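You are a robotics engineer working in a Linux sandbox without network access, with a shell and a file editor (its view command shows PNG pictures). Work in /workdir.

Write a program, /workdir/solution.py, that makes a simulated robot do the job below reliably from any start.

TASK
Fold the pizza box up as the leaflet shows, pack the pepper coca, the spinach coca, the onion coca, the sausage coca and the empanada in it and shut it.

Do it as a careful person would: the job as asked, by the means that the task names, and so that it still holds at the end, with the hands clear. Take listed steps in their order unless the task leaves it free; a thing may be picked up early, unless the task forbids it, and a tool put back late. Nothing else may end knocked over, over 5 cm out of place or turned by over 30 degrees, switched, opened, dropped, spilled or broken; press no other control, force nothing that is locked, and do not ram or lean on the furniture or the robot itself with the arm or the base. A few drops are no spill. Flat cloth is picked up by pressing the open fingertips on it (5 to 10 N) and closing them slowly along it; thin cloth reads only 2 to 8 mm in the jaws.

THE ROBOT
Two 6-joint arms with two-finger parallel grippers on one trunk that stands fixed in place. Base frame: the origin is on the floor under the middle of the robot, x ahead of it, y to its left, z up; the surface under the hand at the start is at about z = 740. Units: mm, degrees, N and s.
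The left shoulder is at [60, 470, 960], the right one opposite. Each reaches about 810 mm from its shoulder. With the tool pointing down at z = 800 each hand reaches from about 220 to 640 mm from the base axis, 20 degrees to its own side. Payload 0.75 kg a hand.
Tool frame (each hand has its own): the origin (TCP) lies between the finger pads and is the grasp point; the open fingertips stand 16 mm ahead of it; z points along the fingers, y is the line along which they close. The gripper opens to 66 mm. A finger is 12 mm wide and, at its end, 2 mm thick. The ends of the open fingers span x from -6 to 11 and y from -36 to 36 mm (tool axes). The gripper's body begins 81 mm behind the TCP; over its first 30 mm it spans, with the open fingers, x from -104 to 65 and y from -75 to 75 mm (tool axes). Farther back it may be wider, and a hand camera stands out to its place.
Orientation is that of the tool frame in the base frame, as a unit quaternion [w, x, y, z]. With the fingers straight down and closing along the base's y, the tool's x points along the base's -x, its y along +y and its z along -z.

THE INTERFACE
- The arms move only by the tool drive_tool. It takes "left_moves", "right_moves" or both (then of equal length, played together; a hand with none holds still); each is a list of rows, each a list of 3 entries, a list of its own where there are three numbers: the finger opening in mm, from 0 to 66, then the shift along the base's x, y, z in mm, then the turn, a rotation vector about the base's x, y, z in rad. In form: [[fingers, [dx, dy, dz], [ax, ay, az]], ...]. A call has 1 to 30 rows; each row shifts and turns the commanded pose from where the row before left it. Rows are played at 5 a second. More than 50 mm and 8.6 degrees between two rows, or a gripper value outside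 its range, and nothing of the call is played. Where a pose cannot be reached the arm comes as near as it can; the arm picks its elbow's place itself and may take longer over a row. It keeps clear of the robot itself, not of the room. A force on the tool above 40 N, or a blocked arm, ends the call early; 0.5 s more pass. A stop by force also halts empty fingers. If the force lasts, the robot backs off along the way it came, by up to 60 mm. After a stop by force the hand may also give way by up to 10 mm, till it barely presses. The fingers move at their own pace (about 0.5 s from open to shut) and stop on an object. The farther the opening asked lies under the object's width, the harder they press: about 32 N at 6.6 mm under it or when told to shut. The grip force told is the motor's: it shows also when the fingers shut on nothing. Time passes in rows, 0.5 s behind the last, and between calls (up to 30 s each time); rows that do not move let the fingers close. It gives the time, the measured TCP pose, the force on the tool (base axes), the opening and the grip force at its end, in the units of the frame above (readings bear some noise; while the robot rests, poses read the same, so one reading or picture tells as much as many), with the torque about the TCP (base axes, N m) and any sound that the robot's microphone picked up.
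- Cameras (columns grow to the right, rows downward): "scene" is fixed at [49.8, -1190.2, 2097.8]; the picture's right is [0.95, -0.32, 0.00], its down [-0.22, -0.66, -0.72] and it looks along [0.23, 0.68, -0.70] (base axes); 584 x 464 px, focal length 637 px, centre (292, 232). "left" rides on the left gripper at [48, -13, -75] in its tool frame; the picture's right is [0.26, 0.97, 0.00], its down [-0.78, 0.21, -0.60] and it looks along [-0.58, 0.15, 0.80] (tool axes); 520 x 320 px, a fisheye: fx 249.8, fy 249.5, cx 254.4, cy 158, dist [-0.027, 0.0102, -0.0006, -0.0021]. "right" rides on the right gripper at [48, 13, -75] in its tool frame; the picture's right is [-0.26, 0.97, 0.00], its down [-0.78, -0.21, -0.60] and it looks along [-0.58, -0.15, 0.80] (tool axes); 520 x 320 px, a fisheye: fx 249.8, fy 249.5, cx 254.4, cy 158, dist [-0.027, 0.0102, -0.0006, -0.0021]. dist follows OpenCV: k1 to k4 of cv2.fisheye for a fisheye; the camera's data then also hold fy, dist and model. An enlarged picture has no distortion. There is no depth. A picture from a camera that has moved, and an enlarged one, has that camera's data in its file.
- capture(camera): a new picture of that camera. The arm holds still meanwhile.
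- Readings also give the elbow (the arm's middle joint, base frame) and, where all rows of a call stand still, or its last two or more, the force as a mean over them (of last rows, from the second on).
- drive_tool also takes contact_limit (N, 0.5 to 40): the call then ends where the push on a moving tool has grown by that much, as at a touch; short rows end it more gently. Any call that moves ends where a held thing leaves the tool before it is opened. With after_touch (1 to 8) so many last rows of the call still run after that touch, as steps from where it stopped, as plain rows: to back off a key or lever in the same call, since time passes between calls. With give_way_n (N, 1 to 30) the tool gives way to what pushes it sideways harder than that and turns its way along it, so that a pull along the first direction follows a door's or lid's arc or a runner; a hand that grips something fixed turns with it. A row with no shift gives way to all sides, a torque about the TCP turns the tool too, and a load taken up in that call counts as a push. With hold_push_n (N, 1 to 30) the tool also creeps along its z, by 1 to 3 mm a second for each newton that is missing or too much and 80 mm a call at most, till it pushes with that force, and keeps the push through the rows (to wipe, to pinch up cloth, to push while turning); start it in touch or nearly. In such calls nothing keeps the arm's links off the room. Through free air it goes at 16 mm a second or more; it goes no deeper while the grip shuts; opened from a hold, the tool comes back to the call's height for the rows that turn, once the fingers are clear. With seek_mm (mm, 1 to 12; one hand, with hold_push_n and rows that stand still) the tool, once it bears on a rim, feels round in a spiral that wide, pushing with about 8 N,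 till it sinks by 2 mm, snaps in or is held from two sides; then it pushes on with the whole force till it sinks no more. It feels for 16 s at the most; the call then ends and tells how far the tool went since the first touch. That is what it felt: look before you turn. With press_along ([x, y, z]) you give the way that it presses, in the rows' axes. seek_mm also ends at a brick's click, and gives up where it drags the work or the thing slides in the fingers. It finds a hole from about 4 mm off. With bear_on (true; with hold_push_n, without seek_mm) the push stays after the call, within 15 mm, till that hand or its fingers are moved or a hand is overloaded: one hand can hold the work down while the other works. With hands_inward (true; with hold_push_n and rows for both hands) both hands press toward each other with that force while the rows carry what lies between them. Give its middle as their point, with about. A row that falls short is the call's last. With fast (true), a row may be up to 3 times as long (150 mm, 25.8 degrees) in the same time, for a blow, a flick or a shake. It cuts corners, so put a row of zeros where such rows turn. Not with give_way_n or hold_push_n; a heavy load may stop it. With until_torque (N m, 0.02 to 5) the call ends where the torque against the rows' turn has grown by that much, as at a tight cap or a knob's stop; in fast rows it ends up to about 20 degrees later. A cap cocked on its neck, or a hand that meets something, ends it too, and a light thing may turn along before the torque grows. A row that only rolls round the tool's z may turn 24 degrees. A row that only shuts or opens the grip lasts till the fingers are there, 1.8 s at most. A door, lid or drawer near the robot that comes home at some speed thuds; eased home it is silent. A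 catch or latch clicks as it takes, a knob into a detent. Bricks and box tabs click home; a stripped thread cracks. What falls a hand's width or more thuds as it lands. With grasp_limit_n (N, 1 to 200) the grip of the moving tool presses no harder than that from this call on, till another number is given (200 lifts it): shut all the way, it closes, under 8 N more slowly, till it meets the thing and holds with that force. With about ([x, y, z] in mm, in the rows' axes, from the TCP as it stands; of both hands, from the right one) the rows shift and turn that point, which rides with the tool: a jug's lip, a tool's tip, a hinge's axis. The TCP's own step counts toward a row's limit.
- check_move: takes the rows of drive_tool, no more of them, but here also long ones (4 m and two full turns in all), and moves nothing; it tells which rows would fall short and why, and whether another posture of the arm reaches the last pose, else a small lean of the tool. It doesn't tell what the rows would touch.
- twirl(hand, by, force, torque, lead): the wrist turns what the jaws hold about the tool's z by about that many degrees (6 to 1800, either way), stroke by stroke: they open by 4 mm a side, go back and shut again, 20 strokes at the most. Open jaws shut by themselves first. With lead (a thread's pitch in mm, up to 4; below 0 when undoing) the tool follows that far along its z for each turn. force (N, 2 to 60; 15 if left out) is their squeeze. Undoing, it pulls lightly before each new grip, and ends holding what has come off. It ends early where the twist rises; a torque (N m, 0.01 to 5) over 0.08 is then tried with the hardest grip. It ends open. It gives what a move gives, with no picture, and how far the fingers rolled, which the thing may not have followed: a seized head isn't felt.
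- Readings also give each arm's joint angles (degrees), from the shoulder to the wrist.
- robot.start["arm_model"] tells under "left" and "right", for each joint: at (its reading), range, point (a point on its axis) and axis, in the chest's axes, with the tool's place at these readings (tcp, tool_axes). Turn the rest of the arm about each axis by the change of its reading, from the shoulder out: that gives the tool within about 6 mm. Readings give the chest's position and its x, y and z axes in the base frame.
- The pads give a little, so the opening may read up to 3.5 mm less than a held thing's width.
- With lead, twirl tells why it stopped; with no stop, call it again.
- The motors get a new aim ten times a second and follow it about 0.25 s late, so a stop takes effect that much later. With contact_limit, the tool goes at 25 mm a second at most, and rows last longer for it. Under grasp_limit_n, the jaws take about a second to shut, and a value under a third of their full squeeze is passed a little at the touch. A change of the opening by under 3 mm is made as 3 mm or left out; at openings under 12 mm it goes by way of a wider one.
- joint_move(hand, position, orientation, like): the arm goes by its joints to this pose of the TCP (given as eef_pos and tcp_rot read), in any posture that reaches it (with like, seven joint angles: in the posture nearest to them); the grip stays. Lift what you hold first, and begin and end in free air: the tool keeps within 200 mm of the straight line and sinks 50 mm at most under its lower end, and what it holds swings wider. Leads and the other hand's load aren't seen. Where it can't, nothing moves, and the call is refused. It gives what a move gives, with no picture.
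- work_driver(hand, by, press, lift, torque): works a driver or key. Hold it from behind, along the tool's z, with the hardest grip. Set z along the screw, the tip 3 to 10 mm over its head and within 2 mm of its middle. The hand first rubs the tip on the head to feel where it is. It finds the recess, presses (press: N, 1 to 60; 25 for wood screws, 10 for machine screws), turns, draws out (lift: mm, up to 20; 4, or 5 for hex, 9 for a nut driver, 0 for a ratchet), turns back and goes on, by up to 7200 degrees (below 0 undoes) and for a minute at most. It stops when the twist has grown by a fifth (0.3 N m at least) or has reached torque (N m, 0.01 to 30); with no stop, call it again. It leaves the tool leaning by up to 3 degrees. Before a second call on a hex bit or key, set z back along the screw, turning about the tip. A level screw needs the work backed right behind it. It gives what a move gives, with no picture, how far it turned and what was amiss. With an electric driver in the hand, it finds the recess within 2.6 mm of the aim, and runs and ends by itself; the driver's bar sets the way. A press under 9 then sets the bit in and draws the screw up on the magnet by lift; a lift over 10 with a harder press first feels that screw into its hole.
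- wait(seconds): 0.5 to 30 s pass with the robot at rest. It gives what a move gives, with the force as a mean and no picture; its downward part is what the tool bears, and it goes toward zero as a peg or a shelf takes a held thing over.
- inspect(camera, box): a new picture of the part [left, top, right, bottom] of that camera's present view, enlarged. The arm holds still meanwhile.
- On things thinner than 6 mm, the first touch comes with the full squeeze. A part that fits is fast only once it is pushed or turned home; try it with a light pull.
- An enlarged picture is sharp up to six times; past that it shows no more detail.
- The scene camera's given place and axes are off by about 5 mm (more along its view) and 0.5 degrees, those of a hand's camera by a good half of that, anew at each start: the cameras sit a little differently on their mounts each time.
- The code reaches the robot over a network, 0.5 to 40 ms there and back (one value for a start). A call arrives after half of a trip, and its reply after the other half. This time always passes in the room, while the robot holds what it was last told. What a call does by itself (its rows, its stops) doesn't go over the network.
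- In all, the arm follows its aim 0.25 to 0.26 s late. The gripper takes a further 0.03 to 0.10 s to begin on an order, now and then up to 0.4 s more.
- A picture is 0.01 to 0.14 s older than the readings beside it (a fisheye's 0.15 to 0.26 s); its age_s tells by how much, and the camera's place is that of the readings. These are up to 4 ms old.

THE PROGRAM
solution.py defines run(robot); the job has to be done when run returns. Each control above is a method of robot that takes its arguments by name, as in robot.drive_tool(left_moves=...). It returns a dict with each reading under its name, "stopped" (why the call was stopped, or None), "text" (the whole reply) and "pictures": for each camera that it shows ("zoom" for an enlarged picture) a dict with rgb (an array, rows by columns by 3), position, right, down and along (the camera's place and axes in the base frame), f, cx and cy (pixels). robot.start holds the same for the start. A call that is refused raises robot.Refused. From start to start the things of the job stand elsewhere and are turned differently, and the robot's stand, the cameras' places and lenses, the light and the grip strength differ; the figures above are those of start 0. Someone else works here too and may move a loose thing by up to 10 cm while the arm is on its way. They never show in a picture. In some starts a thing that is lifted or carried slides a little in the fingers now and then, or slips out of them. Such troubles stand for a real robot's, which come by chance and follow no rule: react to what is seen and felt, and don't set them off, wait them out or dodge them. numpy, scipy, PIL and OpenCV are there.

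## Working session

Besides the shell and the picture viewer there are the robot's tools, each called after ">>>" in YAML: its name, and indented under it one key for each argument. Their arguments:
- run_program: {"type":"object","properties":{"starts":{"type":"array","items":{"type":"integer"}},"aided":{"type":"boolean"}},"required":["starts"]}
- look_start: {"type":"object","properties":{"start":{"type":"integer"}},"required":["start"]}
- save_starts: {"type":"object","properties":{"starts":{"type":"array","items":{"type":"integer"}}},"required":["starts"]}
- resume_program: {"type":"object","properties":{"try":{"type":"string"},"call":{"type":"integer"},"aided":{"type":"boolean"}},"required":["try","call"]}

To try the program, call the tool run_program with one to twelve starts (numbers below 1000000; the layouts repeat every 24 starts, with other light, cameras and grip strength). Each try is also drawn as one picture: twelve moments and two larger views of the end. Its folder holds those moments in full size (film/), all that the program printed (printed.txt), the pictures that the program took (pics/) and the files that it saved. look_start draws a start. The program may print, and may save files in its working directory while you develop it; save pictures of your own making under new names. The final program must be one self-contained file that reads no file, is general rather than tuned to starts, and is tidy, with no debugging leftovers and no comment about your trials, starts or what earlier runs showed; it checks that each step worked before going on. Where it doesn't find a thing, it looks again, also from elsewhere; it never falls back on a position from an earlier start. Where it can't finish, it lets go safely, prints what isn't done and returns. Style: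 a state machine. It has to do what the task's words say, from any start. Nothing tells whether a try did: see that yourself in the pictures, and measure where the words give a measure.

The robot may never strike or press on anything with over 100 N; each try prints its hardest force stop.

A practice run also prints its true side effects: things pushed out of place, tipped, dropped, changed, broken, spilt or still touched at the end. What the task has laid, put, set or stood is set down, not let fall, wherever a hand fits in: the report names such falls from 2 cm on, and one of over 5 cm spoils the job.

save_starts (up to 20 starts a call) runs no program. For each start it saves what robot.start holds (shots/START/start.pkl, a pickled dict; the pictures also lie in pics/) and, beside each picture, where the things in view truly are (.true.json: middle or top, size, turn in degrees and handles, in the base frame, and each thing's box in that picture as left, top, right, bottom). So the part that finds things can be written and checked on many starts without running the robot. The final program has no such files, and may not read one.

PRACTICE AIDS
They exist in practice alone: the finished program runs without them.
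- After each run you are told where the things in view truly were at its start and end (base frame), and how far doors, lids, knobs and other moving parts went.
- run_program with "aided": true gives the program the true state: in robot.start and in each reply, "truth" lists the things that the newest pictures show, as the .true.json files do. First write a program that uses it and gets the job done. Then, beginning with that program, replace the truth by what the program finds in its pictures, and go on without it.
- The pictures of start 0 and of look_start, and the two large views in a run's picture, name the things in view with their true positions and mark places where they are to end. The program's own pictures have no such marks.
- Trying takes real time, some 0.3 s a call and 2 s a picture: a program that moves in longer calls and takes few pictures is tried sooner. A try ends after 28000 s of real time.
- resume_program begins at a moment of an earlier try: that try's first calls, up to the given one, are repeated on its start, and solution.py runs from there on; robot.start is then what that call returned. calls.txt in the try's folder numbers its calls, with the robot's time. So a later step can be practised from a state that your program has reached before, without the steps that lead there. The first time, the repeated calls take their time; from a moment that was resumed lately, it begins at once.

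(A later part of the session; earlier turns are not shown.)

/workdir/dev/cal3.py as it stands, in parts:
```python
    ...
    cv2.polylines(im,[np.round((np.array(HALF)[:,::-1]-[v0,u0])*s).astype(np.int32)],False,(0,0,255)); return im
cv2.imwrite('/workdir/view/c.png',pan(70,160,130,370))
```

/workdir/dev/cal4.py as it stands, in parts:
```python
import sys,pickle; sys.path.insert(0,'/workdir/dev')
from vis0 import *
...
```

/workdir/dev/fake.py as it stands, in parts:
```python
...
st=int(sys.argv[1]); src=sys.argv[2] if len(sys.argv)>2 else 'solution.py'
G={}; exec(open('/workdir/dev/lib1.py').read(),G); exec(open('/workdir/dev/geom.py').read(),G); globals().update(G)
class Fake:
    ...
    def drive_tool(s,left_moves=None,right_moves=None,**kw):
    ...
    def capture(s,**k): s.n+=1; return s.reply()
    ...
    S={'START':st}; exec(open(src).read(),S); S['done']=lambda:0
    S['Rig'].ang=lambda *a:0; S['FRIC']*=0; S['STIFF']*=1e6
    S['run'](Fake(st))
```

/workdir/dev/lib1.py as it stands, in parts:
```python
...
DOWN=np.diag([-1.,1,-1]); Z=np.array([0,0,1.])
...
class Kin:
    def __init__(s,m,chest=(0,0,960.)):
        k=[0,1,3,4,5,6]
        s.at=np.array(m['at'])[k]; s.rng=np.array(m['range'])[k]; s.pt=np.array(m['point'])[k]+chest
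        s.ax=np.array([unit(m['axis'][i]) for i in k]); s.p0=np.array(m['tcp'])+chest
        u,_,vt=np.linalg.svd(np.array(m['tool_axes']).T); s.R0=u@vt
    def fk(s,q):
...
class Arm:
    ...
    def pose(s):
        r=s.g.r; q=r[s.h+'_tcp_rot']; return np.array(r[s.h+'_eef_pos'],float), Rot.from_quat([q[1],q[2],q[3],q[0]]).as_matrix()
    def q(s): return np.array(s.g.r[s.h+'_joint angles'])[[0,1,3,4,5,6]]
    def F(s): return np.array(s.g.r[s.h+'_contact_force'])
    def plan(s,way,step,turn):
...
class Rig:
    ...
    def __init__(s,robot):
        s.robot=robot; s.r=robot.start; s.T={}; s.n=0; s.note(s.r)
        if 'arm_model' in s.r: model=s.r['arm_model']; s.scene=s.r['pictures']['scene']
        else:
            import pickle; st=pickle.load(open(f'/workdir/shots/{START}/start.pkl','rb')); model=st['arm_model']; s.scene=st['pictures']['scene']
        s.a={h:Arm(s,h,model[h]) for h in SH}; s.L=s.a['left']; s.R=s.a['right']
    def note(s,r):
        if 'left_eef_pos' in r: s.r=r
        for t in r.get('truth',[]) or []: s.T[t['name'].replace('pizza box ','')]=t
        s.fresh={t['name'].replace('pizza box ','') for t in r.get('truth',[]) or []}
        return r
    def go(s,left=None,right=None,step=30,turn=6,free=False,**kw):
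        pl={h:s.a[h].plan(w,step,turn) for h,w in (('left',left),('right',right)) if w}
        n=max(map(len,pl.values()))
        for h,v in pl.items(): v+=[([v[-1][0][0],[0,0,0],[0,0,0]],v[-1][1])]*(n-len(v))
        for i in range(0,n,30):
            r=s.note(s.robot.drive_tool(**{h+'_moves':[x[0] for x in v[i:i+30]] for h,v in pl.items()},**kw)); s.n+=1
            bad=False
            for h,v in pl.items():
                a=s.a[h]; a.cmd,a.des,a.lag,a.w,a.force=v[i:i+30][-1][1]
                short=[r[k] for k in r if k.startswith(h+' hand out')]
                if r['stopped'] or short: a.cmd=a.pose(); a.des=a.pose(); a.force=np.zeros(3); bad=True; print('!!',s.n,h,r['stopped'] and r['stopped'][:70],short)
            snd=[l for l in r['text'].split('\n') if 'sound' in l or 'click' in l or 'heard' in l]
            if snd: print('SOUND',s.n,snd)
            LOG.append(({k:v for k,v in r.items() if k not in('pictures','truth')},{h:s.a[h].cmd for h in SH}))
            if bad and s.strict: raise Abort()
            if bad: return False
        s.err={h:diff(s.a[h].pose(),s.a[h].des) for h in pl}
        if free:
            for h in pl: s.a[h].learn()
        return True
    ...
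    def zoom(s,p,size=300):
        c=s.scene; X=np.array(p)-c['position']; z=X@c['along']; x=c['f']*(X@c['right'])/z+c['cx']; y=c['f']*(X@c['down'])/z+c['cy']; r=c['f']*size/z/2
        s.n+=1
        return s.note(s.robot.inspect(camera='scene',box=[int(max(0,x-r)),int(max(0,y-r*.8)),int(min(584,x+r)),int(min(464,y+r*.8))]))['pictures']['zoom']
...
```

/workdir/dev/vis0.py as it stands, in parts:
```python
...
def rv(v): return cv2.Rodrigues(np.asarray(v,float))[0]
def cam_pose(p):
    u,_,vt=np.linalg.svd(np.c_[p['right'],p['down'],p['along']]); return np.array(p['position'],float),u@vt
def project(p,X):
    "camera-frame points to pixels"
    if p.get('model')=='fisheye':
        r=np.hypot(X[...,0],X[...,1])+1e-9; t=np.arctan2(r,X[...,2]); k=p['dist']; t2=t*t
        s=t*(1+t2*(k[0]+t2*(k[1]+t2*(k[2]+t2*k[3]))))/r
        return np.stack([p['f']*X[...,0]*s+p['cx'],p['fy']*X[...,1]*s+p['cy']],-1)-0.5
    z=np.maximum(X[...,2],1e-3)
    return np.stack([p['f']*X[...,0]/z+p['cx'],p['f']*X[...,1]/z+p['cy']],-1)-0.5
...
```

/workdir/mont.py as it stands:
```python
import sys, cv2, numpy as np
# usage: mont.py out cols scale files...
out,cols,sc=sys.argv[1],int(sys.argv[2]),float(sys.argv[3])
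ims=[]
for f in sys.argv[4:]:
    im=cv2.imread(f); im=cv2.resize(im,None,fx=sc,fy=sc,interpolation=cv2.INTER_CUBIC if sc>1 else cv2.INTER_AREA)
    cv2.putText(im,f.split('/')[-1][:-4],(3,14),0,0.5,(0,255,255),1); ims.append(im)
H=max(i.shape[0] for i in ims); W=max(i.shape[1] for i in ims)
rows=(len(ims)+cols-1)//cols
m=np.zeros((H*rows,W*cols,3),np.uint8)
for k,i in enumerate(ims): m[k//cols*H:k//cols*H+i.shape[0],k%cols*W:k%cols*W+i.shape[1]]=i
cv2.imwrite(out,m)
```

>>> run_program:
  starts: [3,21]
  aided: true

```text
start 3: the program ran to its end; ended at 13 s after 15 calls; force stops 0; side effects: none; picture: runs/016_start3/film.png
truly, at the start (base frame, mm): pizza box middle [367.0, -36.0, 741.0], turned 176.0 degrees; pepper coca middle [501.0, 427.0, 760.0], turned 127.0 degrees; pizza box inside top [367.0, -38.0, 743.0], turned 176.0 degrees; spinach coca middle [438.0, 370.0, 760.0], turned 126.0 degrees; onion coca middle [375.0, 312.0, 760.0], turned 136.0 degrees; sausage coca middle [334.0, -503.0, 760.0], turned -132.0 degrees; empanada middle [397.0, -560.0, 760.0], turned -129.0 degrees; pizza box inner wall middle [381.0, 138.0, 741.0], turned to -0.0 degrees (shut 90.0, open 0.0); pizza box wall top middle [379.0, 109.0, 741.0], turned to -0.0 degrees (shut 90.0, open 0.0); pizza box front wall middle [376.0, 80.0, 741.0], turned to -0.0 degrees (shut 90.0, open 0.0); pizza box left front ear middle [503.0, 71.0, 741.0], turned to -0.0 degrees (shut 90.0, open 0.0); pizza box right front ear middle [250.0, 90.0, 741.0], turned to -0.0 degrees (shut 90.0, open 0.0); pizza box left side middle [494.0, -46.0, 741.0], turned to 0.0 degrees (shut 90.0, open 0.0); pizza box back wall middle [358.0, -153.0, 741.0], turned to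 -0.0 degrees (shut 90.0, open 0.0); pizza box lid middle [350.0, -265.0, 741.0], turned to 0.0 degrees (shut 90.0, open 0.0); pizza box right side middle [240.0, -27.0, 741.0], turned to 0.0 degrees (shut 90.0, open 0.0)
truly, at the end (base frame, mm): pizza box middle [367.0, -36.0, 741.0], turned 176.0 degrees; pizza box inside top [367.0, -38.0, 743.0], turned 176.0 degrees; spinach coca middle [438.0, 370.0, 760.0], turned 126.0 degrees; onion coca middle [375.0, 312.0, 760.0], turned 136.0 degrees; sausage coca middle [334.0, -503.0, 760.0], turned -132.0 degrees; empanada middle [397.0, -560.0, 760.0], turned -129.0 degrees; pizza box back wall middle [358.0, -153.0, 741.0], turned to -0.0 degrees (shut 90.0, open 0.0); pizza box lid flap middle [341.0, -372.0, 741.0], turned to 0.0 degrees (shut 90.0, open 0.0); pizza box left side middle [494.0, -46.0, 741.0], turned to 0.0 degrees (shut 90.0, open 0.0); pizza box right side middle [240.0, -27.0, 741.0], turned to 0.0 degrees (shut 90.0, open 0.0); pizza box left back ear middle [485.0, -163.0, 741.0], turned to 0.0 degrees (shut 90.0, open 0.0); pizza box right back ear middle [232.0, -143.0, 741.0], turned to 0.0 degrees (shut 90.0, open 0.0); pizza box front wall middle [376.0, 80.0, 741.0], turned to -0.0 degrees (shut 90.0, open 0.0); serving board middle [366.0, -532.0, 745.0], turned -132.0 degrees; pizza box lid middle [350.0, -265.0, 741.0], turned to 0.0 degrees (shut 90.0, open 0.0); pizza box wall top middle [379.0, 109.0, 741.0], turned to -0.0 degrees (shut 90.0, open 0.0)
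truly, parts that move: pizza box inner wall turns from 90 (shut) to 0 (open) degrees: -0 at the start, -0 to -0 on the way, -0 at the end; pizza box wall top turns from 90 (shut) to 0 (open) degrees: -0 at the start, -0 to -0 on the way, -0 at the end; pizza box front wall turns from 90 (shut) to 0 (open) degrees: -0 at the start, -0 to -0 on the way, -0 at the end; pizza box left front ear turns from 90 (shut) to 0 (open) degrees: -0 at the start, -0 to -0 on the way, -0 at the end; pizza box right front ear turns from 90 (shut) to 0 (open) degrees: -0 at the start, -0 to -0 on the way, -0 at the end; pizza box left side turns from 90 (shut) to 0 (open) degrees: 0 at the start, 0 to 0 on the way, 0 at the end; pizza box back wall turns from 90 (shut) to 0 (open) degrees: -0 at the start, -0 to -0 on the way, -0 at the end; pizza box lid turns from 90 (shut) to 0 (open) degrees: 0 at the start, 0 to 0 on the way, 0 at the end
!! 11 left None ['row 6 (row 6: the arm is stretched; short by 15.0 mm and 0.0 degrees)']

start 21: the program ran to its end; ended at 28 s after 30 calls; force stops 0; side effects: none; picture: runs/016_start21/film.png
truly, at the start (base frame, mm): pizza box middle [376.0, 18.0, 741.0], turned 171.0 degrees; pepper coca middle [400.0, 286.0, 760.0], turned -65.0 degrees; pizza box inside top [376.0, 17.0, 743.0], turned 171.0 degrees; spinach coca middle [473.0, 328.0, 760.0], turned -66.0 degrees; onion coca middle [547.0, 371.0, 760.0], turned -56.0 degrees; sausage coca middle [445.0, -457.0, 760.0], turned 99.0 degrees; empanada middle [361.0, -470.0, 760.0], turned 102.0 degrees; pizza box back wall middle [359.0, -98.0, 741.0], turned to -0.0 degrees (shut 90.0, open 0.0); pizza box lid middle [342.0, -208.0, 741.0], turned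 to 0.0 degrees (shut 90.0, open 0.0); pizza box right back ear middle [233.0, -78.0, 741.0], turned to 0.0 degrees (shut 90.0, open 0.0); pizza box right lid wing middle [226.0, -194.0, 741.0], turned to 0.0 degrees (shut 90.0, open 0.0); pizza box right front ear middle [268.0, 153.0, 741.0], turned to -0.0 degrees (shut 90.0, open 0.0); pizza box left back ear middle [485.0, -116.0, 741.0], turned to 0.0 degrees (shut 90.0, open 0.0); pizza box left lid wing middle [458.0, -229.0, 741.0], turned to 0.0 degrees (shut 90.0, open 0.0); pizza box front wall middle [394.0, 134.0, 741.0], turned to -0.0 degrees (shut 90.0, open 0.0); pizza box wall top middle [398.0, 163.0, 741.0], turned to -0.0 degrees (shut 90.0, open 0.0)
truly, at the end (base frame, mm): pizza box middle [376.0, 18.0, 741.0], turned 171.0 degrees; pepper coca middle [400.0, 286.0, 760.0], turned -65.0 degrees; pizza box inside top [376.0, 17.0, 743.0], turned 171.0 degrees; spinach coca middle [473.0, 328.0, 760.0], turned -66.0 degrees; onion coca middle [547.0, 371.0, 760.0], turned -56.0 degrees; sausage coca middle [445.0, -457.0, 760.0], turned 99.0 degrees; empanada middle [361.0, -470.0, 760.0], turned 102.0 degrees; pizza box back wall middle [359.0, -98.0, 741.0], turned to -0.0 degrees (shut 90.0, open 0.0); pizza box left side middle [502.0, 0.0, 741.0], turned to 0.0 degrees (shut 90.0, open 0.0); pizza box right side middle [251.0, 37.0, 741.0], turned to 0.0 degrees (shut 90.0, open 0.0); pizza box left back ear middle [485.0, -116.0, 741.0], turned to 0.0 degrees (shut 90.0, open 0.0); pizza box front wall middle [394.0, 134.0, 741.0], turned to -0.0 degrees (shut 90.0, open 0.0); pizza box right back ear middle [233.0, -78.0, 741.0], turned to 0.0 degrees (shut 90.0, open 0.0); pizza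 box wall top middle [398.0, 163.0, 741.0], turned to -0.0 degrees (shut 90.0, open 0.0); pizza box lid middle [342.0, -208.0, 741.0], turned to 0.0 degrees (shut 90.0, open 0.0); pizza box left front ear middle [519.0, 116.0, 741.0], turned to -0.0 degrees (shut 90.0, open 0.0)
truly, parts that move: pizza box back wall turns from 90 (shut) to 0 (open) degrees: -0 at the start, -0 to -0 on the way, -0 at the end; pizza box lid turns from 90 (shut) to 0 (open) degrees: 0 at the start, 0 to 0 on the way, 0 at the end; pizza box right back ear turns from 90 (shut) to 0 (open) degrees: 0 at the start, 0 to 0 on the way, 0 at the end; pizza box right lid wing turns from 90 (shut) to 0 (open) degrees: 0 at the start, 0 to 0 on the way, 0 at the end; pizza box right front ear turns from 90 (shut) to 0 (open) degrees: -0 at the start, -0 to -0 on the way, -0 at the end; pizza box left back ear turns from 90 (shut) to 0 (open) degrees: 0 at the start, 0 to 0 on the way, 0 at the end; pizza box left lid wing turns from 90 (shut) to 0 (open) degrees: 0 at the start, 0 to 0 on the way, 0 at the end; pizza box front wall turns from 90 (shut) to 0 (open) degrees: -0 at the start, -0 to -0 on the way, -0 at the end
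```

```bash
cd /workdir; python3 mont.py view/a.png 4 0.68 $(ls runs/016_start21/pics/*zoom.png); python3 mont.py view/b.png 2 1.4 $(ls runs/016_start21/pics/*left.png | tail -4)
```

```text
(no output)
```

View /workdir/view/a.png

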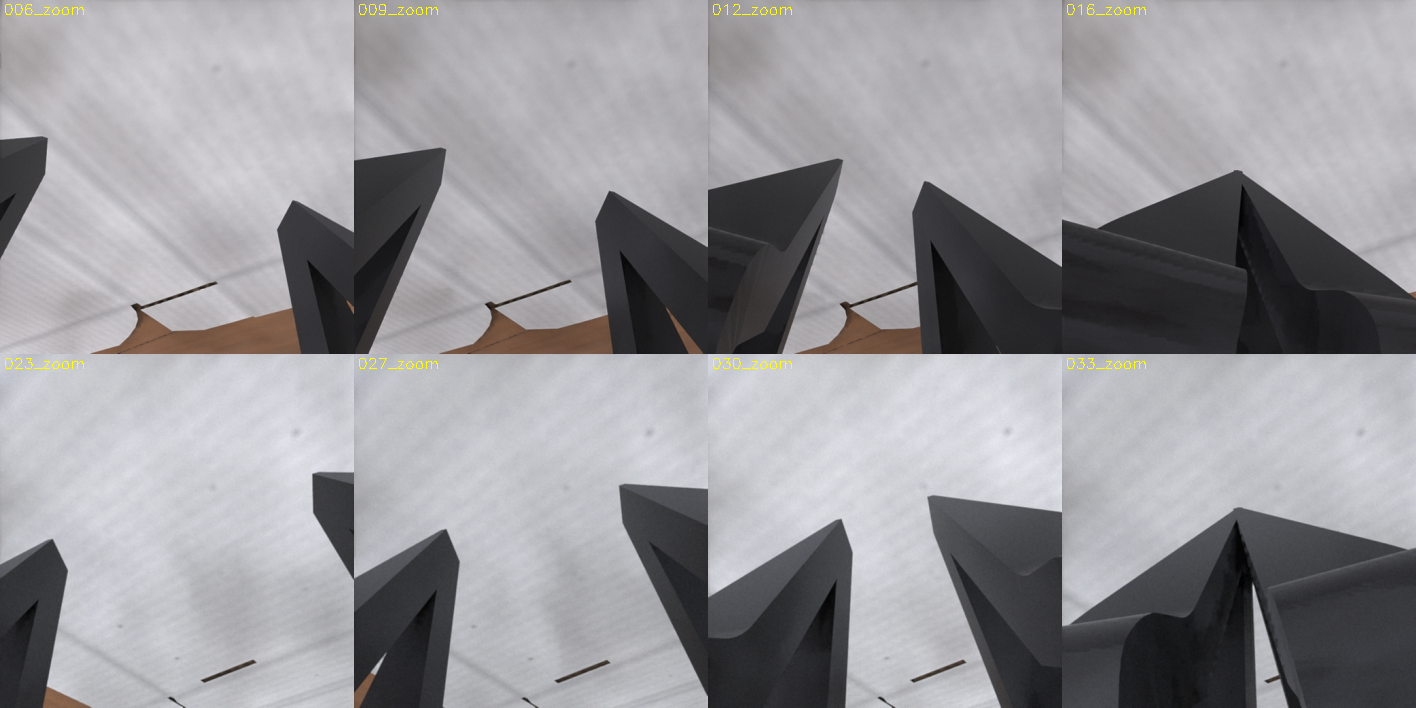

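```bash
cd /workdir; cat > dev/cal5.py <<'EOF'
import sys,pickle; sys.path.insert(0,'/workdir/dev')
from vis0 import *
from scipy.optimize import least_squares
np.set_printoptions(precision=2,suppress=True,linewidth=200)
def tool(r,h): q=r[h+'_tcp_rot']; return np.array(r[h+'_eef_pos']),Rot.from_quat([q[1],q[2],q[3],q[0]]).as_matrix()
def fedges(rgb,s=1.):
    G=cv2.GaussianBlur(rgb.astype(np.float32).mean(2),(0,0),s); gx=cv2.Sobel(G,cv2.CV_32F,1,0)/8; gy=cv2.Sobel(G,cv2.CV_32F,0,1)/8; m=np.hypot(gx,gy)
    ys,xs=np.nonzero(m>10); P=np.c_[xs,ys].astype(float); n=np.c_[gx[ys,xs],gy[ys,xs]]/m[ys,xs,None]
    at=lambda a,t: ndi.map_coordinates(a,(P+n*t)[:,::-1].T,order=1,mode='nearest')
    a,b,c=at(m,-1),at(m,0),at(m,1); ok=(b>=a)&(b>c)&(at(G,5)>130)&(at(G,-5)<100); P,n,a,b,c=P[ok],n[ok],a[ok],b[ok],c[ok]
    return P+n*(0.5*(a-c)/(a-2*b+c))[:,None],n
obs=[]
for st in (3,21):
    LOG,PICS=pickle.load(open(f'/workdir/runs/016_start{st}/log.pkl','rb'))
    for h,p,r,T,_ in PICS:
        if p.get('model')=='fisheye' or r[h+'_width']<30: continue
        tp,tR=tool(r,h); pos,R=cam_pose(p); pos=tR.T@(pos-tp); R=tR.T@R; P,n=fedges(p['rgb'])
        obs.append((st,h,r[h+'_width'],p,pos,R,P)); print(st,h,r[h+'_width'],pos,len(P))
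keys=sorted({o[:2] for o in obs})
def segs(m,w,sg):
    xa,xb,y0,t,ax,ay,bx,by=m; z=16
    A=np.array([xa,w/2+y0,z]); B=np.array([xb,w/2+y0,z]); A2=A+[0,t,0]
    S=[(A2,A2+np.array([ax,ay,-1])*18),(A,B),(B,B+np.array([bx,by,-1])*25)]
    return [(a*[1,sg,1],b*[1,sg,1]) for a,b in S]
def res(x,gate,sel=None):
    out=[]; k=0; new=[]
    for st,h,w,p,pos,R,P in obs:
        d=x[8+6*keys.index((st,h)):][:6]; c=pos+d[:3]; Rc=rv(np.radians(d[3:]))@R
        for sg in (1,-1):
            for a,b in segs(x[:8],w,sg):
                a,b=project(p,(np.array([a,b])-c)@Rc); L=np.linalg.norm(b-a); t=(b-a)/L; s=(P-a)@t; e=(P-a)@[t[1],-t[0]]
                m=(s>4)&(s<L-4)&(abs(e)<gate) if sel is None else sel[k]; new.append(m); k+=1; out.append(e[m]/5)
    pr=np.r_[(x[8:].reshape(-1,6)/[3,3,3,.3,.3,.3]).ravel(),(x[3]-1)/.3,(x[0]-x[1]-12)/.5,x[7]/.02]
    return np.r_[np.concatenate(out),pr],new
x=np.r_[8.5,-3.5,0,1,.36,.37,-.36,0,np.zeros(6*len(keys))]
for gate in (45,35,25,15,10,6,4,3,2):
    _,sel=res(x,gate); x=least_squares(lambda x:res(x,gate,sel)[0],x,loss='soft_l1',f_scale=max(1,gate/10)).x
e,sel=res(x,2); print(x[:8],np.std(e)*5,[m.sum() for m in sel]); print(keys); print(x[8:].reshape(-1,6))
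ims=[]
for st,h,w,p,pos,R,P in obs:
    d=x[8+6*keys.index((st,h)):][:6]; im=p['rgb'][...,::-1].copy()
    for sg in (1,-1):
        for a,b in segs(x[:8],w,sg):
            a,b=project(p,(np.array([a,b])-pos-d[:3])@(rv(np.radians(d[3:]))@R)); cv2.line(im,tuple(map(int,a)),tuple(map(int,b)),(0,255,0))
    ims.append(im[150:500])
cv2.imwrite('/workdir/view/c.png',np.vstack([np.hstack(ims[k:k+2]) for k in (0,2,4)]))
EOF
python3 dev/cal5.py
```

```text
3 left 65.9 [ 48.44 -12.84 -75.18] 1050
3 left 44.2 [ 48.63 -12.8  -75.29] 1248
21 left 66.0 [ 48.2  -12.71 -74.74] 906
21 left 43.9 [ 48.04 -12.89 -74.87] 1221
21 right 66.0 [ 48.68  12.52 -74.15] 764
21 right 43.9 [ 48.66  12.56 -74.11] 1155
[ 9.07 -1.23  0.01  1.02  0.2   0.46 -0.32  0.09] 0.6639521021935514 [np.int64(106), np.int64(44), np.int64(114), np.int64(60), np.int64(46), np.int64(107), np.int64(95), np.int64(47), np.int64(114), np.int64(69), np.int64(45), np.int64(125), np.int64(103), np.int64(47), np.int64(116), np.int64(62), np.int64(47), np.int64(138), np.int64(100), np.int64(47), np.int64(118), np.int64(71), np.int64(45), np.int64(127), np.int64(50), np.int64(51), np.int64(125), np.int64(89), np.int64(50), np.int64(123), np.int64(86), np.int64(50), np.int64(144), np.int64(95), np.int64(50), np.int64(119)]
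[(3, 'left'), (21, 'left'), (21, 'right')]
[[ 0.86 -0.94 -2.02  0.13 -0.06 -0.02]
 [ 1.39 -0.31 -0.15  0.57 -0.04 -0.23]
 [-2.91 -5.53  1.19 -0.12  0.1  -0.09]]
```

View /workdir/view/c.png

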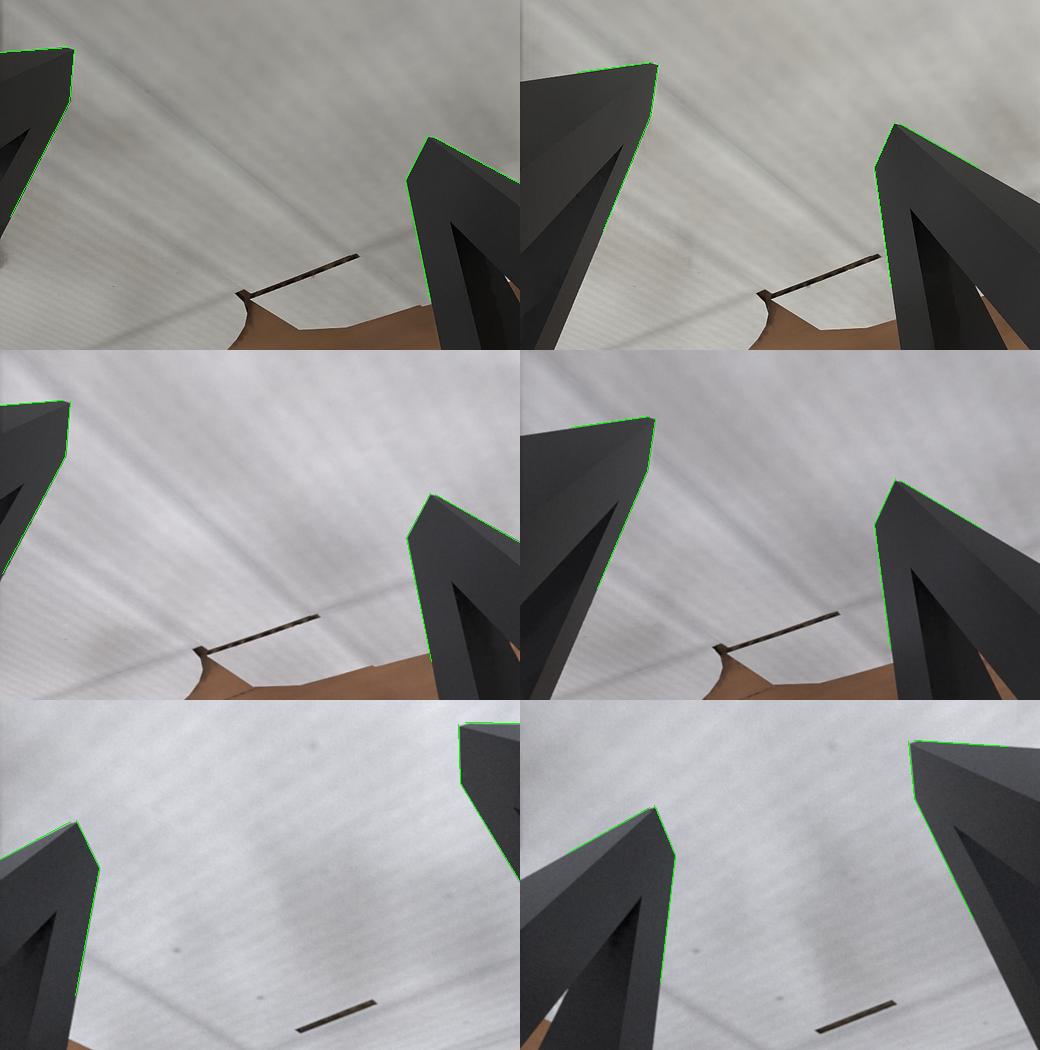

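```bash
cd /workdir
cat > dev/lib2.py <<'EOF'
import numpy as np, cv2
from scipy.spatial.transform import Rotation as Rot
from scipy import ndimage as ndi
np.set_printoptions(precision=1, suppress=True, linewidth=200)
def rv(v): return cv2.Rodrigues(np.asarray(v,float))[0]
def logR(R): return Rot.from_matrix(R).as_rotvec()
def unit(v): v=np.asarray(v,float); return v/np.linalg.norm(v)
def rad(a): return np.radians(a)
X,Y,Z=np.eye(3); DOWN=np.diag([-1.,1,-1])
def frame(z,y):
    z=unit(z); y=np.asarray(y,float); y=unit(y-z*(y@z)); return np.c_[np.cross(y,z),y,z]
def lean(d,a): return unit(d)*np.sin(rad(a))-Z*np.cos(rad(a))
SH={'left':np.array([60,470,960.]),'right':np.array([60,-470,960.])}
def other(h): return 'left' if h=='right' else 'right'
def outward(h,P): d=np.array(P)-SH[h]; d[2]=0; return unit(d)
def natural(h,P,a):
    d=outward(h,P); return frame(lean(d,a),np.cross(Z,d))
def tipto(P,R,y=0.,x=2.5): return np.asarray(P,float)-R@np.array([x,y,16.])
FRIC=rad(np.array([.1,.68,.3,.2,.28,.2])); STIFF=np.degrees(np.array([.9,5,4,.2,1.3,.18]))*1000
def diff(a,b): return np.r_[a[0]-b[0],logR(a[1]@b[1].T)]
def plus(a,d): return a[0]+d[:3],rv(d[3:])@a[1]
def mul(a,b): return a[0]+a[1]@b[0],a[1]@b[1]
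def inv(a): return -a[1].T@a[0],a[1].T
class Kin:
    def __init__(s,m,chest=(0,0,960.)):
        k=[0,1,3,4,5,6]
        s.at=np.array(m['at'])[k]; s.rng=np.array(m['range'])[k]; s.pt=np.array(m['point'])[k]+chest
        s.ax=np.array([unit(m['axis'][i]) for i in k]); s.p0=np.array(m['tcp'])+chest
        u,_,vt=np.linalg.svd(np.array(m['tool_axes']).T); s.R0=u@vt
    def fk(s,q):
        R=np.eye(3); t=np.zeros(3); P=[];A=[]
        for i in range(6):
            P.append(R@s.pt[i]+t); A.append(R@s.ax[i])
            Ri=rv(s.ax[i]*rad(q[i]-s.at[i]))
            t=t+R@(s.pt[i]-Ri@s.pt[i]); R=R@Ri
        p=R@s.p0+t; A=np.array(A)
        return p,R@s.R0,np.r_[np.cross(A,p-np.array(P)).T,A.T]
    def ik(s,p,R,q0,it=40):
        q=np.array(q0,float); Wt=np.array([1,1,1,200,200,200.])
        for _ in range(it):
            pp,RR,J=s.fk(q)
            e=np.r_[p-pp,cv2.Rodrigues(R@RR.T)[0].ravel()]*Wt
            if np.linalg.norm(e)<0.05: break
            Jw=J*Wt[:,None]
            d=np.degrees(Jw.T@np.linalg.solve(Jw@Jw.T+100*np.eye(6),e))
            d*=min(1,15/max(abs(d).max(),1e-9)); q=np.clip(q+d,s.rng[:,0],s.rng[:,1])
        return q,np.linalg.norm(e),J
    def shift(s,pose,q,dq): return mul(pose,mul(inv(s.fk(q)[:2]),s.fk(q+dq)[:2]))
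# ---- cameras
def cam_pose(p):
    u,_,vt=np.linalg.svd(np.c_[p['right'],p['down'],p['along']]); return np.array(p['position'],float),u@vt
def project(p,X):
    if p.get('model')=='fisheye':
        r=np.hypot(X[...,0],X[...,1])+1e-9; t=np.arctan2(r,X[...,2]); k=p['dist']; t2=t*t
        s=t*(1+t2*(k[0]+t2*(k[1]+t2*(k[2]+t2*k[3]))))/r
        return np.stack([p['f']*X[...,0]*s+p['cx'],p['fy']*X[...,1]*s+p['cy']],-1)-0.5
    z=np.maximum(X[...,2],1e-3)
    return np.stack([p['f']*X[...,0]/z+p['cx'],p['f']*X[...,1]/z+p['cy']],-1)-0.5
def rays(p,px):
    px=np.asarray(px,float)+0.5; x=(px[...,0]-p['cx'])/p['f']; y=(px[...,1]-p['cy'])/p.get('fy',p['f'])
    if p.get('model')=='fisheye':
        d=np.hypot(x,y)+1e-9; t=d.copy(); k=p['dist']
        for _ in range(8): t2=t*t; t=d/(1+t2*(k[0]+t2*(k[1]+t2*(k[2]+t2*k[3]))))
        return np.stack([x/d*np.sin(t),y/d*np.sin(t),np.cos(t)],-1)
    v=np.stack([x,y,np.ones_like(x)],-1); return v/np.linalg.norm(v,axis=-1,keepdims=True)
def sample(im,px): return ndi.map_coordinates(im,[px[...,1],px[...,0]],order=1,mode='nearest')
HALF=[(0,-199.8),(38.5,-199.8),(38.5,-202.4),(71.5,-202.4),(71.5,-199.8),(95,-199.8),(98,-149.2),(98,-142.7),(104.5,-142.7),(104.5,-146.8),(141,-146.8),(150.9,-127),(150.9,-88.2),(152.7,-88.2),(152.7,88.2),(150.9,88.2),(150.9,127),(141,146.8),(104.5,146.8),(104.5,142.7),(97,142.7),(97,149),(108,152),(116,159),(124,169),(132,182),(139,196),(139,292.5),(97,308),(97,315.6),(92,315.6),(80,357.6),(0,357.6)]
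def outline(): h=np.array(HALF,float); return np.r_[h,h[-2:0:-1]*[-1,1]]
def sdf(poly,res=0.5,ext=(-260,260,-320,480)):
    W=int((ext[1]-ext[0])/res); H=int((ext[3]-ext[2])/res); m=np.zeros((H*2,W*2),np.uint8)
    cv2.fillPoly(m,[np.round(((poly-[ext[0],ext[2]])/res*2-.5)*16).astype(np.int32)],255,shift=4)
    d=(cv2.distanceTransform(255-m,cv2.DIST_L2,5)-cv2.distanceTransform(m,cv2.DIST_L2,5))*res/2+res/4
    d=cv2.resize(d,(W,H),interpolation=cv2.INTER_AREA); gy,gx=np.gradient(cv2.GaussianBlur(d,(0,0),1),res)
    return lambda P:[sample(a,(P[:,:2]-[ext[0],ext[2]])/res-.5) for a in (d,gx,gy)]
def card_edges(rgb):
    im=cv2.GaussianBlur(rgb.astype(np.float32),(0,0),0.8)+4; B=im[...,2]; red=np.log(im[...,0]/B)
    gx=cv2.Sobel(B,cv2.CV_32F,1,0)/8; gy=cv2.Sobel(B,cv2.CV_32F,0,1)/8; m=np.hypot(gx,gy)
    ys,xs=np.nonzero((m>4)&(m>0.07*B)); P=np.c_[xs,ys].astype(float); n=-np.c_[gx[ys,xs],gy[ys,xs]]/m[ys,xs,None]
    at=lambda a,t: sample(a,P+n*t)
    a,b,c=at(m,-1),at(m,0),at(m,1); ok=(b>=a)&(b>c); P,n,a,b,c=P[ok],n[ok],a[ok],b[ok],c[ok]
    P+=n*(0.5*(a-c)/(a-2*b+c))[:,None]
    ok=(at(red,6)-at(red,-3)>0.35)&(at(B,-3)>1.5*at(B,5))&(at(red,-3)<0.35)&(at(B,-3)>45)
    return P[ok],n[ok]
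def finger_lines(w):
    "points on the fingertips' silhouettes, a step along each line, and a point inside the finger"
    A=np.array([7.7,w/2,16]); B=np.array([-2.6,w/2,16]); P=[];T=[]
    for a,b,n in ((A+Y,A+Y+np.array([.2,.46,-1])*18,8),(A,B,6),(B,B+np.array([-.32,.09,-1])*25,8)):
        for t in np.linspace(.2,.85,n): P.append(a+(b-a)*t); T.append(unit(b-a))
    P=np.array(P); T=np.array(T); I=np.tile([2.5,w/2+2,6],(len(P),1)); m=[1,-1,1]
    return np.r_[P,P*m],np.r_[T,T*m],np.r_[I,I*m]
class Est:
    "joint offsets (deg) and camera mount (mm, deg) of each arm, and the box's place (mm, deg)"
    def __init__(s):
        s.x=np.zeros(27); s.P=np.diag(np.array(([1.2,1,1,2.5,2,1.5]+[3]*3+[.3]*3)*2+[300,300,90.])**2); s.f=sdf(outline())
    def o(s,h): return 0 if h=='left' else 12
    def box(s,x=None): x=s.x if x is None else x; return np.array([x[24],x[25],740.]),rv(Z*rad(x[26]))
    def loosen(s,mm,deg): s.P[24:,24:]+=np.diag([mm,mm,deg])**2
    def setbox(s,b,mm,deg): s.x[24:]=b; s.P[24:]=0; s.P[:,24:]=0; s.loosen(mm,deg)
    def mount(s,a,p,x):
        m=mul(inv(a.read()),cam_pose(p)); d=x[s.o(a.h)+6:][:6]; return plus(m,np.r_[d[:3],rad(d[3:])])
    def cam(s,a,p,x=None):
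        x=s.x if x is None else x
        return mul(inv(s.box(x)),mul(a.kin.shift(a.read(),a.q(),x[s.o(a.h):][:6]),s.mount(a,p,x)))
    def jac(s,f,idx):
        c=f(s.x); G=np.zeros((6,len(s.x)))
        for i in idx: x=s.x.copy(); x[i]+=.05; G[:,i]=diff(f(x),c)/.05
        return c,G
    def update(s,G,N,d,H):
        "d, H: the posterior mean of a pose offset and the measurement's information"
        S=G@s.P@G.T+N; K=s.P@G.T@np.linalg.inv(S); s.x=s.x+K@d
        s.P=s.P-K@(S-np.linalg.inv(np.linalg.inv(S)+H))@K.T
    def fingers(s,a,p):
        o=s.o(a.h); c0,G=s.jac(lambda x:s.mount(a,p,x),range(o+6,o+12)); N=np.diag([.25]*3+[.001]*3)**2; L=np.linalg.inv(G@s.P@G.T+N)
        P,T,I=finger_lines(a.g.r[a.h+'_width']); im=cv2.GaussianBlur(p['rgb'].astype(np.float32).max(2),(0,0),.7); d=np.zeros(6)
        def at(d):
            c=plus(c0,d); px=project(p,(P-c[0])@c[1]); t=project(p,(P+T-c[0])@c[1])-px; n=np.c_[t[:,1],-t[:,0]]; n/=np.linalg.norm(n,axis=1)[:,None]
            return px,n*np.sign(((px-project(p,(I-c[0])@c[1]))*n).sum(1))[:,None]
        if s.P[o+6,o+6]>2:
            best=-1e9; sh=np.stack(np.meshgrid(np.arange(-26,27),np.arange(-26,27)),-1).reshape(-1,1,2); lg=np.log(im+10)
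            for dr in (-7.5,-5,-2.5,0,2.5,5,7.5):
                e=np.r_[c0[1][:,2]*dr,0,0,0]; px,n=at(e); sc=np.clip(sample(lg,px+sh+n*1.5)-sample(lg,px+sh-n*1.5),-.5,.6).sum(1)
                if sc.max()>best: best=sc.max(); k=sh[sc.argmax(),0]; d=e-np.r_[c0[1][:,:2]@k*(105-dr)/p['f'],0,0,0]
        for r in (4,3,2,2):
            px,n=at(d); ts=np.arange(-r-1,r+1.1,.5); prof=sample(im,px[:,None]+n[:,None]*ts[:,None]); gr=prof[:,2:]-prof[:,:-2]
            k=gr[:,1:-1].argmax(1)+1; i=np.arange(len(px)); u,v,w=gr[i,k-1],gr[i,k],gr[i,k+1]; e=ts[k+1]+np.clip(.25*(u-w)/np.minimum(u-2*v+w,-1e-6),-.5,.5)
            J=np.stack([((at(d+h)[0]-px)*n).sum(1)/h.sum() for h in np.diag([.1]*3+[.001]*3)],1); W=(v>10)/(1+(e/(r/3))**2)**2/.6**2
            H=J.T@(J*W[:,None]); d=d+np.linalg.solve(H+L,J.T@(W*e)-L@d)
        good=((v>10)&(abs(e)<1)).sum()
        if good>24: s.update(G,N,d,H)
        return good
    def blank(s,a,p,keep=None):
        o=s.o(a.h); c0,G=s.jac(lambda x:s.cam(a,p,x),[*range(o,o+12),24,25,26]); N=np.diag([.5]*3+[.002]*3)**2; L=np.linalg.inv(G@s.P@G.T+N)
        P,n=card_edges(p['rgb']); r1=rays(p,P); r2=rays(p,P+n); d=np.zeros(6)
        for sc in (20,12,8,5,3,2,1.5,1,1):
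            for _ in range(3):
                c,R=plus(c0,d); w=r1@R.T; wz=np.minimum(w[:,2],-1e-3); t=(3-c[2])/wz; Q=c+w*t[:,None]
                w2=r2@R.T; M=(c+w2*((3-c[2])/np.minimum(w2[:,2],-1e-3))[:,None]-Q)[:,:2]
                e,gx,gy=s.f(Q); g=np.c_[gx,gy]; dot=(M*g).sum(1); g3=np.c_[g,-(g*w[:,:2]).sum(1)/wz]
                J=np.c_[g3,np.cross(w*t[:,None],g3)]; sig=np.maximum(abs(dot),t/p['f']); ok=(dot>0.3*np.linalg.norm(M,axis=1))&(wz<-0.15)
                if keep: ok&=keep(Q)
                r=e/sig; W=ok/(1+(r/sc)**2)**2/sig**2/(5*max(1,sc)); H=J.T@(J*W[:,None]); d-=np.linalg.solve(H+L,J.T@(W*e)+L@d)
        inl=(ok&(abs(r)<1.5)).sum()
        if inl>100: s.update(G,N,d,H)
        return inl,len(P),d
# ---- motion
class Arm:
    def __init__(s,g,h,model):
        s.g=g; s.h=h; s.kin=Kin(model); s.cmd=s.read(); s.des=s.read(); s.lag=np.zeros(6); s.bias=np.zeros(6); s.force=np.zeros(3)
        w=g.r[h+'_width']; s.w=66. if w>60 else (0. if w<2 else w)
    def read(s):
        r=s.g.r; q=r[s.h+'_tcp_rot']; return np.array(r[s.h+'_eef_pos'],float), Rot.from_quat([q[1],q[2],q[3],q[0]]).as_matrix()
    def dq(s): return s.g.e.x[s.g.e.o(s.h):][:6]
    def pose(s): return s.kin.shift(s.read(),s.q(),s.dq())
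    def q(s): return np.array(s.g.r[s.h+'_joint angles'])[[0,1,3,4,5,6]]
    def F(s): return np.array(s.g.r[s.h+'_contact_force'])
    def plan(s,way,step,turn):
        "way: tuples (p,R,w,force) of the true tool pose; returns list of (row,state)"
        dq=s.dq(); q,_,J=s.kin.ik(*s.des,s.q()); des=s.kin.shift(s.des,q,dq); q=q+dq
        cmd=s.cmd; lag=s.lag.copy(); w=s.w; F=s.force; out=[]
        for wp in way:
            wp=list(wp)+[None]*(4-len(wp))
            tgt=(des[0] if wp[0] is None else np.array(wp[0],float), des[1] if wp[1] is None else wp[1]); w=w if wp[2] is None else wp[2]
            F1=F if wp[3] is None else np.array(wp[3],float)
            d=diff(tgt,des); n=max(1,int(np.ceil(max(np.linalg.norm(d[:3])/step,np.degrees(np.linalg.norm(d[3:]))/turn,np.linalg.norm(F1-F)/5)-1e-6)))
            for i in range(1,n+1):
                x=plus(des,d*i/n); q1,_,J=s.kin.ik(*x,q,8); Fi=F+(F1-F)*i/n
                lag=np.clip(lag+(q1-q)/0.06,-1,1); q=q1; x=s.kin.shift(x,q,-dq)
                tau=J.T@np.r_[Fi,np.cross(x[1][:,2]*16,Fi)]
                c=plus(x,s.bias+J@(FRIC*lag+tau/STIFF)); dd=diff(c,cmd)
                m=int(np.ceil(max(np.linalg.norm(dd[:3])/49,np.degrees(np.linalg.norm(dd[3:]))/8.5,1e-6)))
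                for k in range(m):
                    cmd=plus(cmd,dd/m); out.append(([float(w),(dd[:3]/m).tolist(),(dd[3:]/m).tolist()],(cmd,x,lag,w,Fi)))
            des=tgt; F=F1
        return out
    def aim(s): return s.kin.shift(s.des,s.q(),s.dq())
    def learn(s):
        m=s.read(); J=s.kin.fk(s.q())[2]
        s.bias=diff(s.cmd,m)-J@(FRIC*s.lag); s.des=m
LOG=[]; PICS=[]
def done():
    import pickle; pickle.dump((LOG,PICS),open('log.pkl','wb')); print(' '*1600)
class Abort(Exception): pass
def run(robot):
    try: main(Rig(robot),robot)
    except Abort: pass
    finally: done()
class Rig:
    strict=True
    def __init__(s,robot):
        s.robot=robot; s.r=robot.start; s.T={}; s.n=0; s.note(s.r); s.e=Est()
        model=s.r['arm_model']; s.scene=s.r['pictures']['scene']
        s.a={h:Arm(s,h,model[h]) for h in SH}; s.L=s.a['left']; s.R=s.a['right']
    def note(s,r):
        if 'left_eef_pos' in r: s.r=r
        for t in r.get('truth',[]) or []: s.T[t['name'].replace('pizza box ','')]=t
        s.fresh={t['name'].replace('pizza box ','') for t in r.get('truth',[]) or []}
        return r
    def go(s,left=None,right=None,step=30,turn=6,free=False,**kw):
        pl={h:s.a[h].plan(w,step,turn) for h,w in (('left',left),('right',right)) if w}
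        n=max(map(len,pl.values()))
        for h,v in pl.items(): v+=[([v[-1][0][0],[0,0,0],[0,0,0]],v[-1][1])]*(n-len(v))
        for i in range(0,n,30):
            r=s.note(s.robot.drive_tool(**{h+'_moves':[x[0] for x in v[i:i+30]] for h,v in pl.items()},**kw)); s.n+=1
            bad=False
            for h,v in pl.items():
                a=s.a[h]; a.cmd,a.des,a.lag,a.w,a.force=v[i:i+30][-1][1]
                short=[r[k] for k in r if k.startswith(h+' hand out')]
                if r['stopped'] or short: a.cmd=a.read(); a.des=a.read(); a.force=np.zeros(3); bad=True; print('!!',s.n,h,r['stopped'] and r['stopped'][:70],short)
            snd=[l for l in r['text'].split('\n') if 'sound' in l or 'click' in l or 'heard' in l]
            if snd: print('SOUND',s.n,snd)
            LOG.append(({k:v for k,v in r.items() if k not in('pictures',)},{h:(s.a[h].cmd,s.a[h].des,s.a[h].lag,s.a[h].force) for h in SH}))
            if bad and s.strict: raise Abort()
            if bad: return False
        s.err={h:diff(s.a[h].read(),s.a[h].des) for h in pl}
        if free:
            for h in pl: s.a[h].learn()
        return True
    def mv(s,h,*way,**kw): return s.go(**{h:list(way)},**kw)
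    def ang(s,tag=''):
        short=lambda n:''.join(w[0] for w in n.split()).upper()
        b=s.T['pizza box']
        print(s.n,tag,'box',*map(int,b['centre']),int(b['yaw']),b['tilt'] or '',' '.join(f"{short(n)}={t['now']:.1f}" for n,t in s.T.items() if 'now' in t and abs(t['now'])>0.4 and n in s.fresh))
    def cap(s,cam):
        s.n+=1; p=s.note(s.robot.capture(camera=cam))['pictures'][cam]; PICS.append((cam,p,{k:v for k,v in s.r.items() if k not in('pictures','truth')},dict(s.T),s.e.x.copy())); return p
    def look(s,h,keep=None,say=False):
        p=s.cap(h); a=s.a[h]; k=s.e.fingers(a,p) if a.w>30 else 0; n,m,d=s.e.blank(a,p,keep); s.box()
        if say: print(s.n,'look',h,k,n,m,d[:3],np.degrees(d[3:]))
    def zoom(s,p,size=300):
        c=s.scene; X=np.array(p)-c['position']; z=X@c['along']; x=c['f']*(X@c['right'])/z+c['cx']; y=c['f']*(X@c['down'])/z+c['cy']; r=c['f']*size/z/2
        s.n+=1
        return s.note(s.robot.inspect(camera='scene',box=[int(max(0,x-r)),int(max(0,y-r*.8)),int(min(584,x+r)),int(min(464,y+r*.8))]))['pictures']['zoom']
    def truebox(s):
        b=s.T['pizza box']; s.e.setbox([*b['centre'][:2],b['yaw']],.5,.3); s.box()
    def box(s): s.C,s.B=s.e.box(); s.U,s.V=s.B[:,0],s.B[:,1]
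    def W(s,u,v,z): return s.C+s.B@np.array([u,v,z],float)
    def tip(s,h,side=0):
        p,R=s.a[h].pose(); return s.B.T@(p+R@[2.5,side*s.r[h+'_width']/2,16]-s.C)
    def st(s,h,side=0,tag=''): s.ang(f"{tag} tip{s.tip(h,side)} F{s.B.T@s.a[h].F()}")
    def st2(s,h,tag=''): s.ang(f"{tag} {s.tip(h,1)}{s.tip(h,-1)} w{s.r[h+'_width']:.1f} F{s.B.T@s.a[h].F()}")
PARK={'left':np.array([300,380,960.]),'right':np.array([300,-380,960.])}
def calibrate(g,hands=SH,say=False):
    g.truebox(); g.go(left=[(PARK['left'],DOWN)],right=[(PARK['right'],DOWN)],free=True,step=45)
    for h in hands:
        sg=1 if h=='left' else -1
        for d,a,roll in (((-20,70,120),0,0),((30,40,110),15,-50),((0,20,90),20,50)):
            P=g.C+np.array(d)*[1,sg,1]; R=natural(h,P,a)@rv(Z*rad(roll)*sg)
            g.mv(h,(P,R,66),(None,),free=True,step=45,turn=8); g.look(h,say=say)
        g.mv(h,(PARK[h],DOWN),free=True,step=45,turn=8)
        if say: print(g.e.x[g.e.o(h):][:12],g.e.x[24:])
def settle(g,h,p,R,w=None,n=2,step=10):
    for _ in range(n): g.mv(h,(p,R,w),step=step,free=True)
def press(g,h,P,R,y=0,force=10,w=None,hover=60):
    T=tipto(P,R,y)
    g.mv(h,(T+Z*hover,R,w),(T+Z*25,),free=True); g.mv(h,(T+Z*6,),step=8,free=True)
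    g.mv(h,(T-Z*1,),(None,None,None,-Z*force),step=4)
def release(g,h,up=80):
    a=g.a[h]; g.mv(h,(None,None,None,[0,0,0]),(a.aim()[0]+Z*up,),free=True)
def chisel(d,a,D405):
    R=frame(lean(d,a),d)
    if R[:,0]@D405>0: R=frame(lean(d,a),-np.asarray(d))
    return R,-np.sign(R[2,1])
EOF
sed -i "s#dev/lib1.py#dev/lib2.py#; s/S\['Rig'\].ang=lambda \*a:0;/S['Rig'].ang=lambda *a:0; S['Rig'].look=lambda *a,**k:0;/" dev/fake.py
cat > dev/e9.py <<'EOF'
def main(g,robot):
    h='right'; calibrate(g,[h],True); U,V,W=g.U,g.V,g.W; a=g.a[h]
    out=U*np.sign(U[0]); su=np.sign(U[0])
    R0=frame(-Z,out)
    if R0[:,0]@-outward(h,g.C)<0: R0=frame(-Z,-out)
    so=np.sign(R0[:,1]@out); ax=np.cross(out,Z)
    R=rv(ax*rad(-2.6))@R0; Pi=W(su*93,20,3); T=tipto(Pi,R,-so*33)
    g.mv(h,(T+Z*50,R,66),free=True); g.look(h,say=True); Pi=W(su*93,20,3); T=tipto(Pi,R,-so*33)
    settle(g,h,T+Z*20,R); g.look(h,say=True); Pi=W(su*93,20,3); T=tipto(Pi,R,-so*33)
    settle(g,h,T+Z*5,R); g.st2(h)
    g.mv(h,(T-Z,),step=3); g.st2(h)
    g.mv(h,(None,None,None,-Z*14)); g.st2(h); g.cap(h)
    g.mv(h,(None,None,0),(None,),(None,),grasp_limit_n=8); g.st2(h,'shut'); g.cap(h)
    w=g.r[h+'_width']; p,R=a.aim(); Pi=p+R@[2.5,-so*w/2,16]
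    for t in (5,10,20,30):
        R1=rv(ax*rad(t))@R; g.mv(h,(tipto(Pi,R1,-so*w/2),R1),turn=3); g.st2(h,'turn')
    g.cap(h); g.zoom(g.C)
    g.mv(h,(None,None,66),(None,)); g.st2(h,'open'); g.cap(h)
    release(g,h); g.ang(); g.cap(h)
EOF
cat dev/lib2.py dev/e9.py > solution.py; python3 dev/fake.py 3
```

```text
[0. 0. 0. 0. 0. 0. 0. 0. 0. 0. 0. 0.] [367. -36. 176.]
   WARN 9 {'right reach': -10}
   WARN 10 {'right reach': -21}
   WARN 11 {'right reach': -20}
   WARN 12 {'right reach': -20}
   WARN 14 {'right reach': -20}
```

```bash
cd /workdir; sed -i 's/R0=frame(-Z,out)/R0=frame(lean(-V,10),out)/; s/R0=frame(-Z,-out)/R0=frame(lean(-V,10),-out)/; s/su\*93,20,3/su*93,55,4/g' dev/e9.py; cat dev/lib2.py dev/e9.py > solution.py; python3 dev/fake.py 3
```

```text
[0. 0. 0. 0. 0. 0. 0. 0. 0. 0. 0. 0.] [367. -36. 176.]
```

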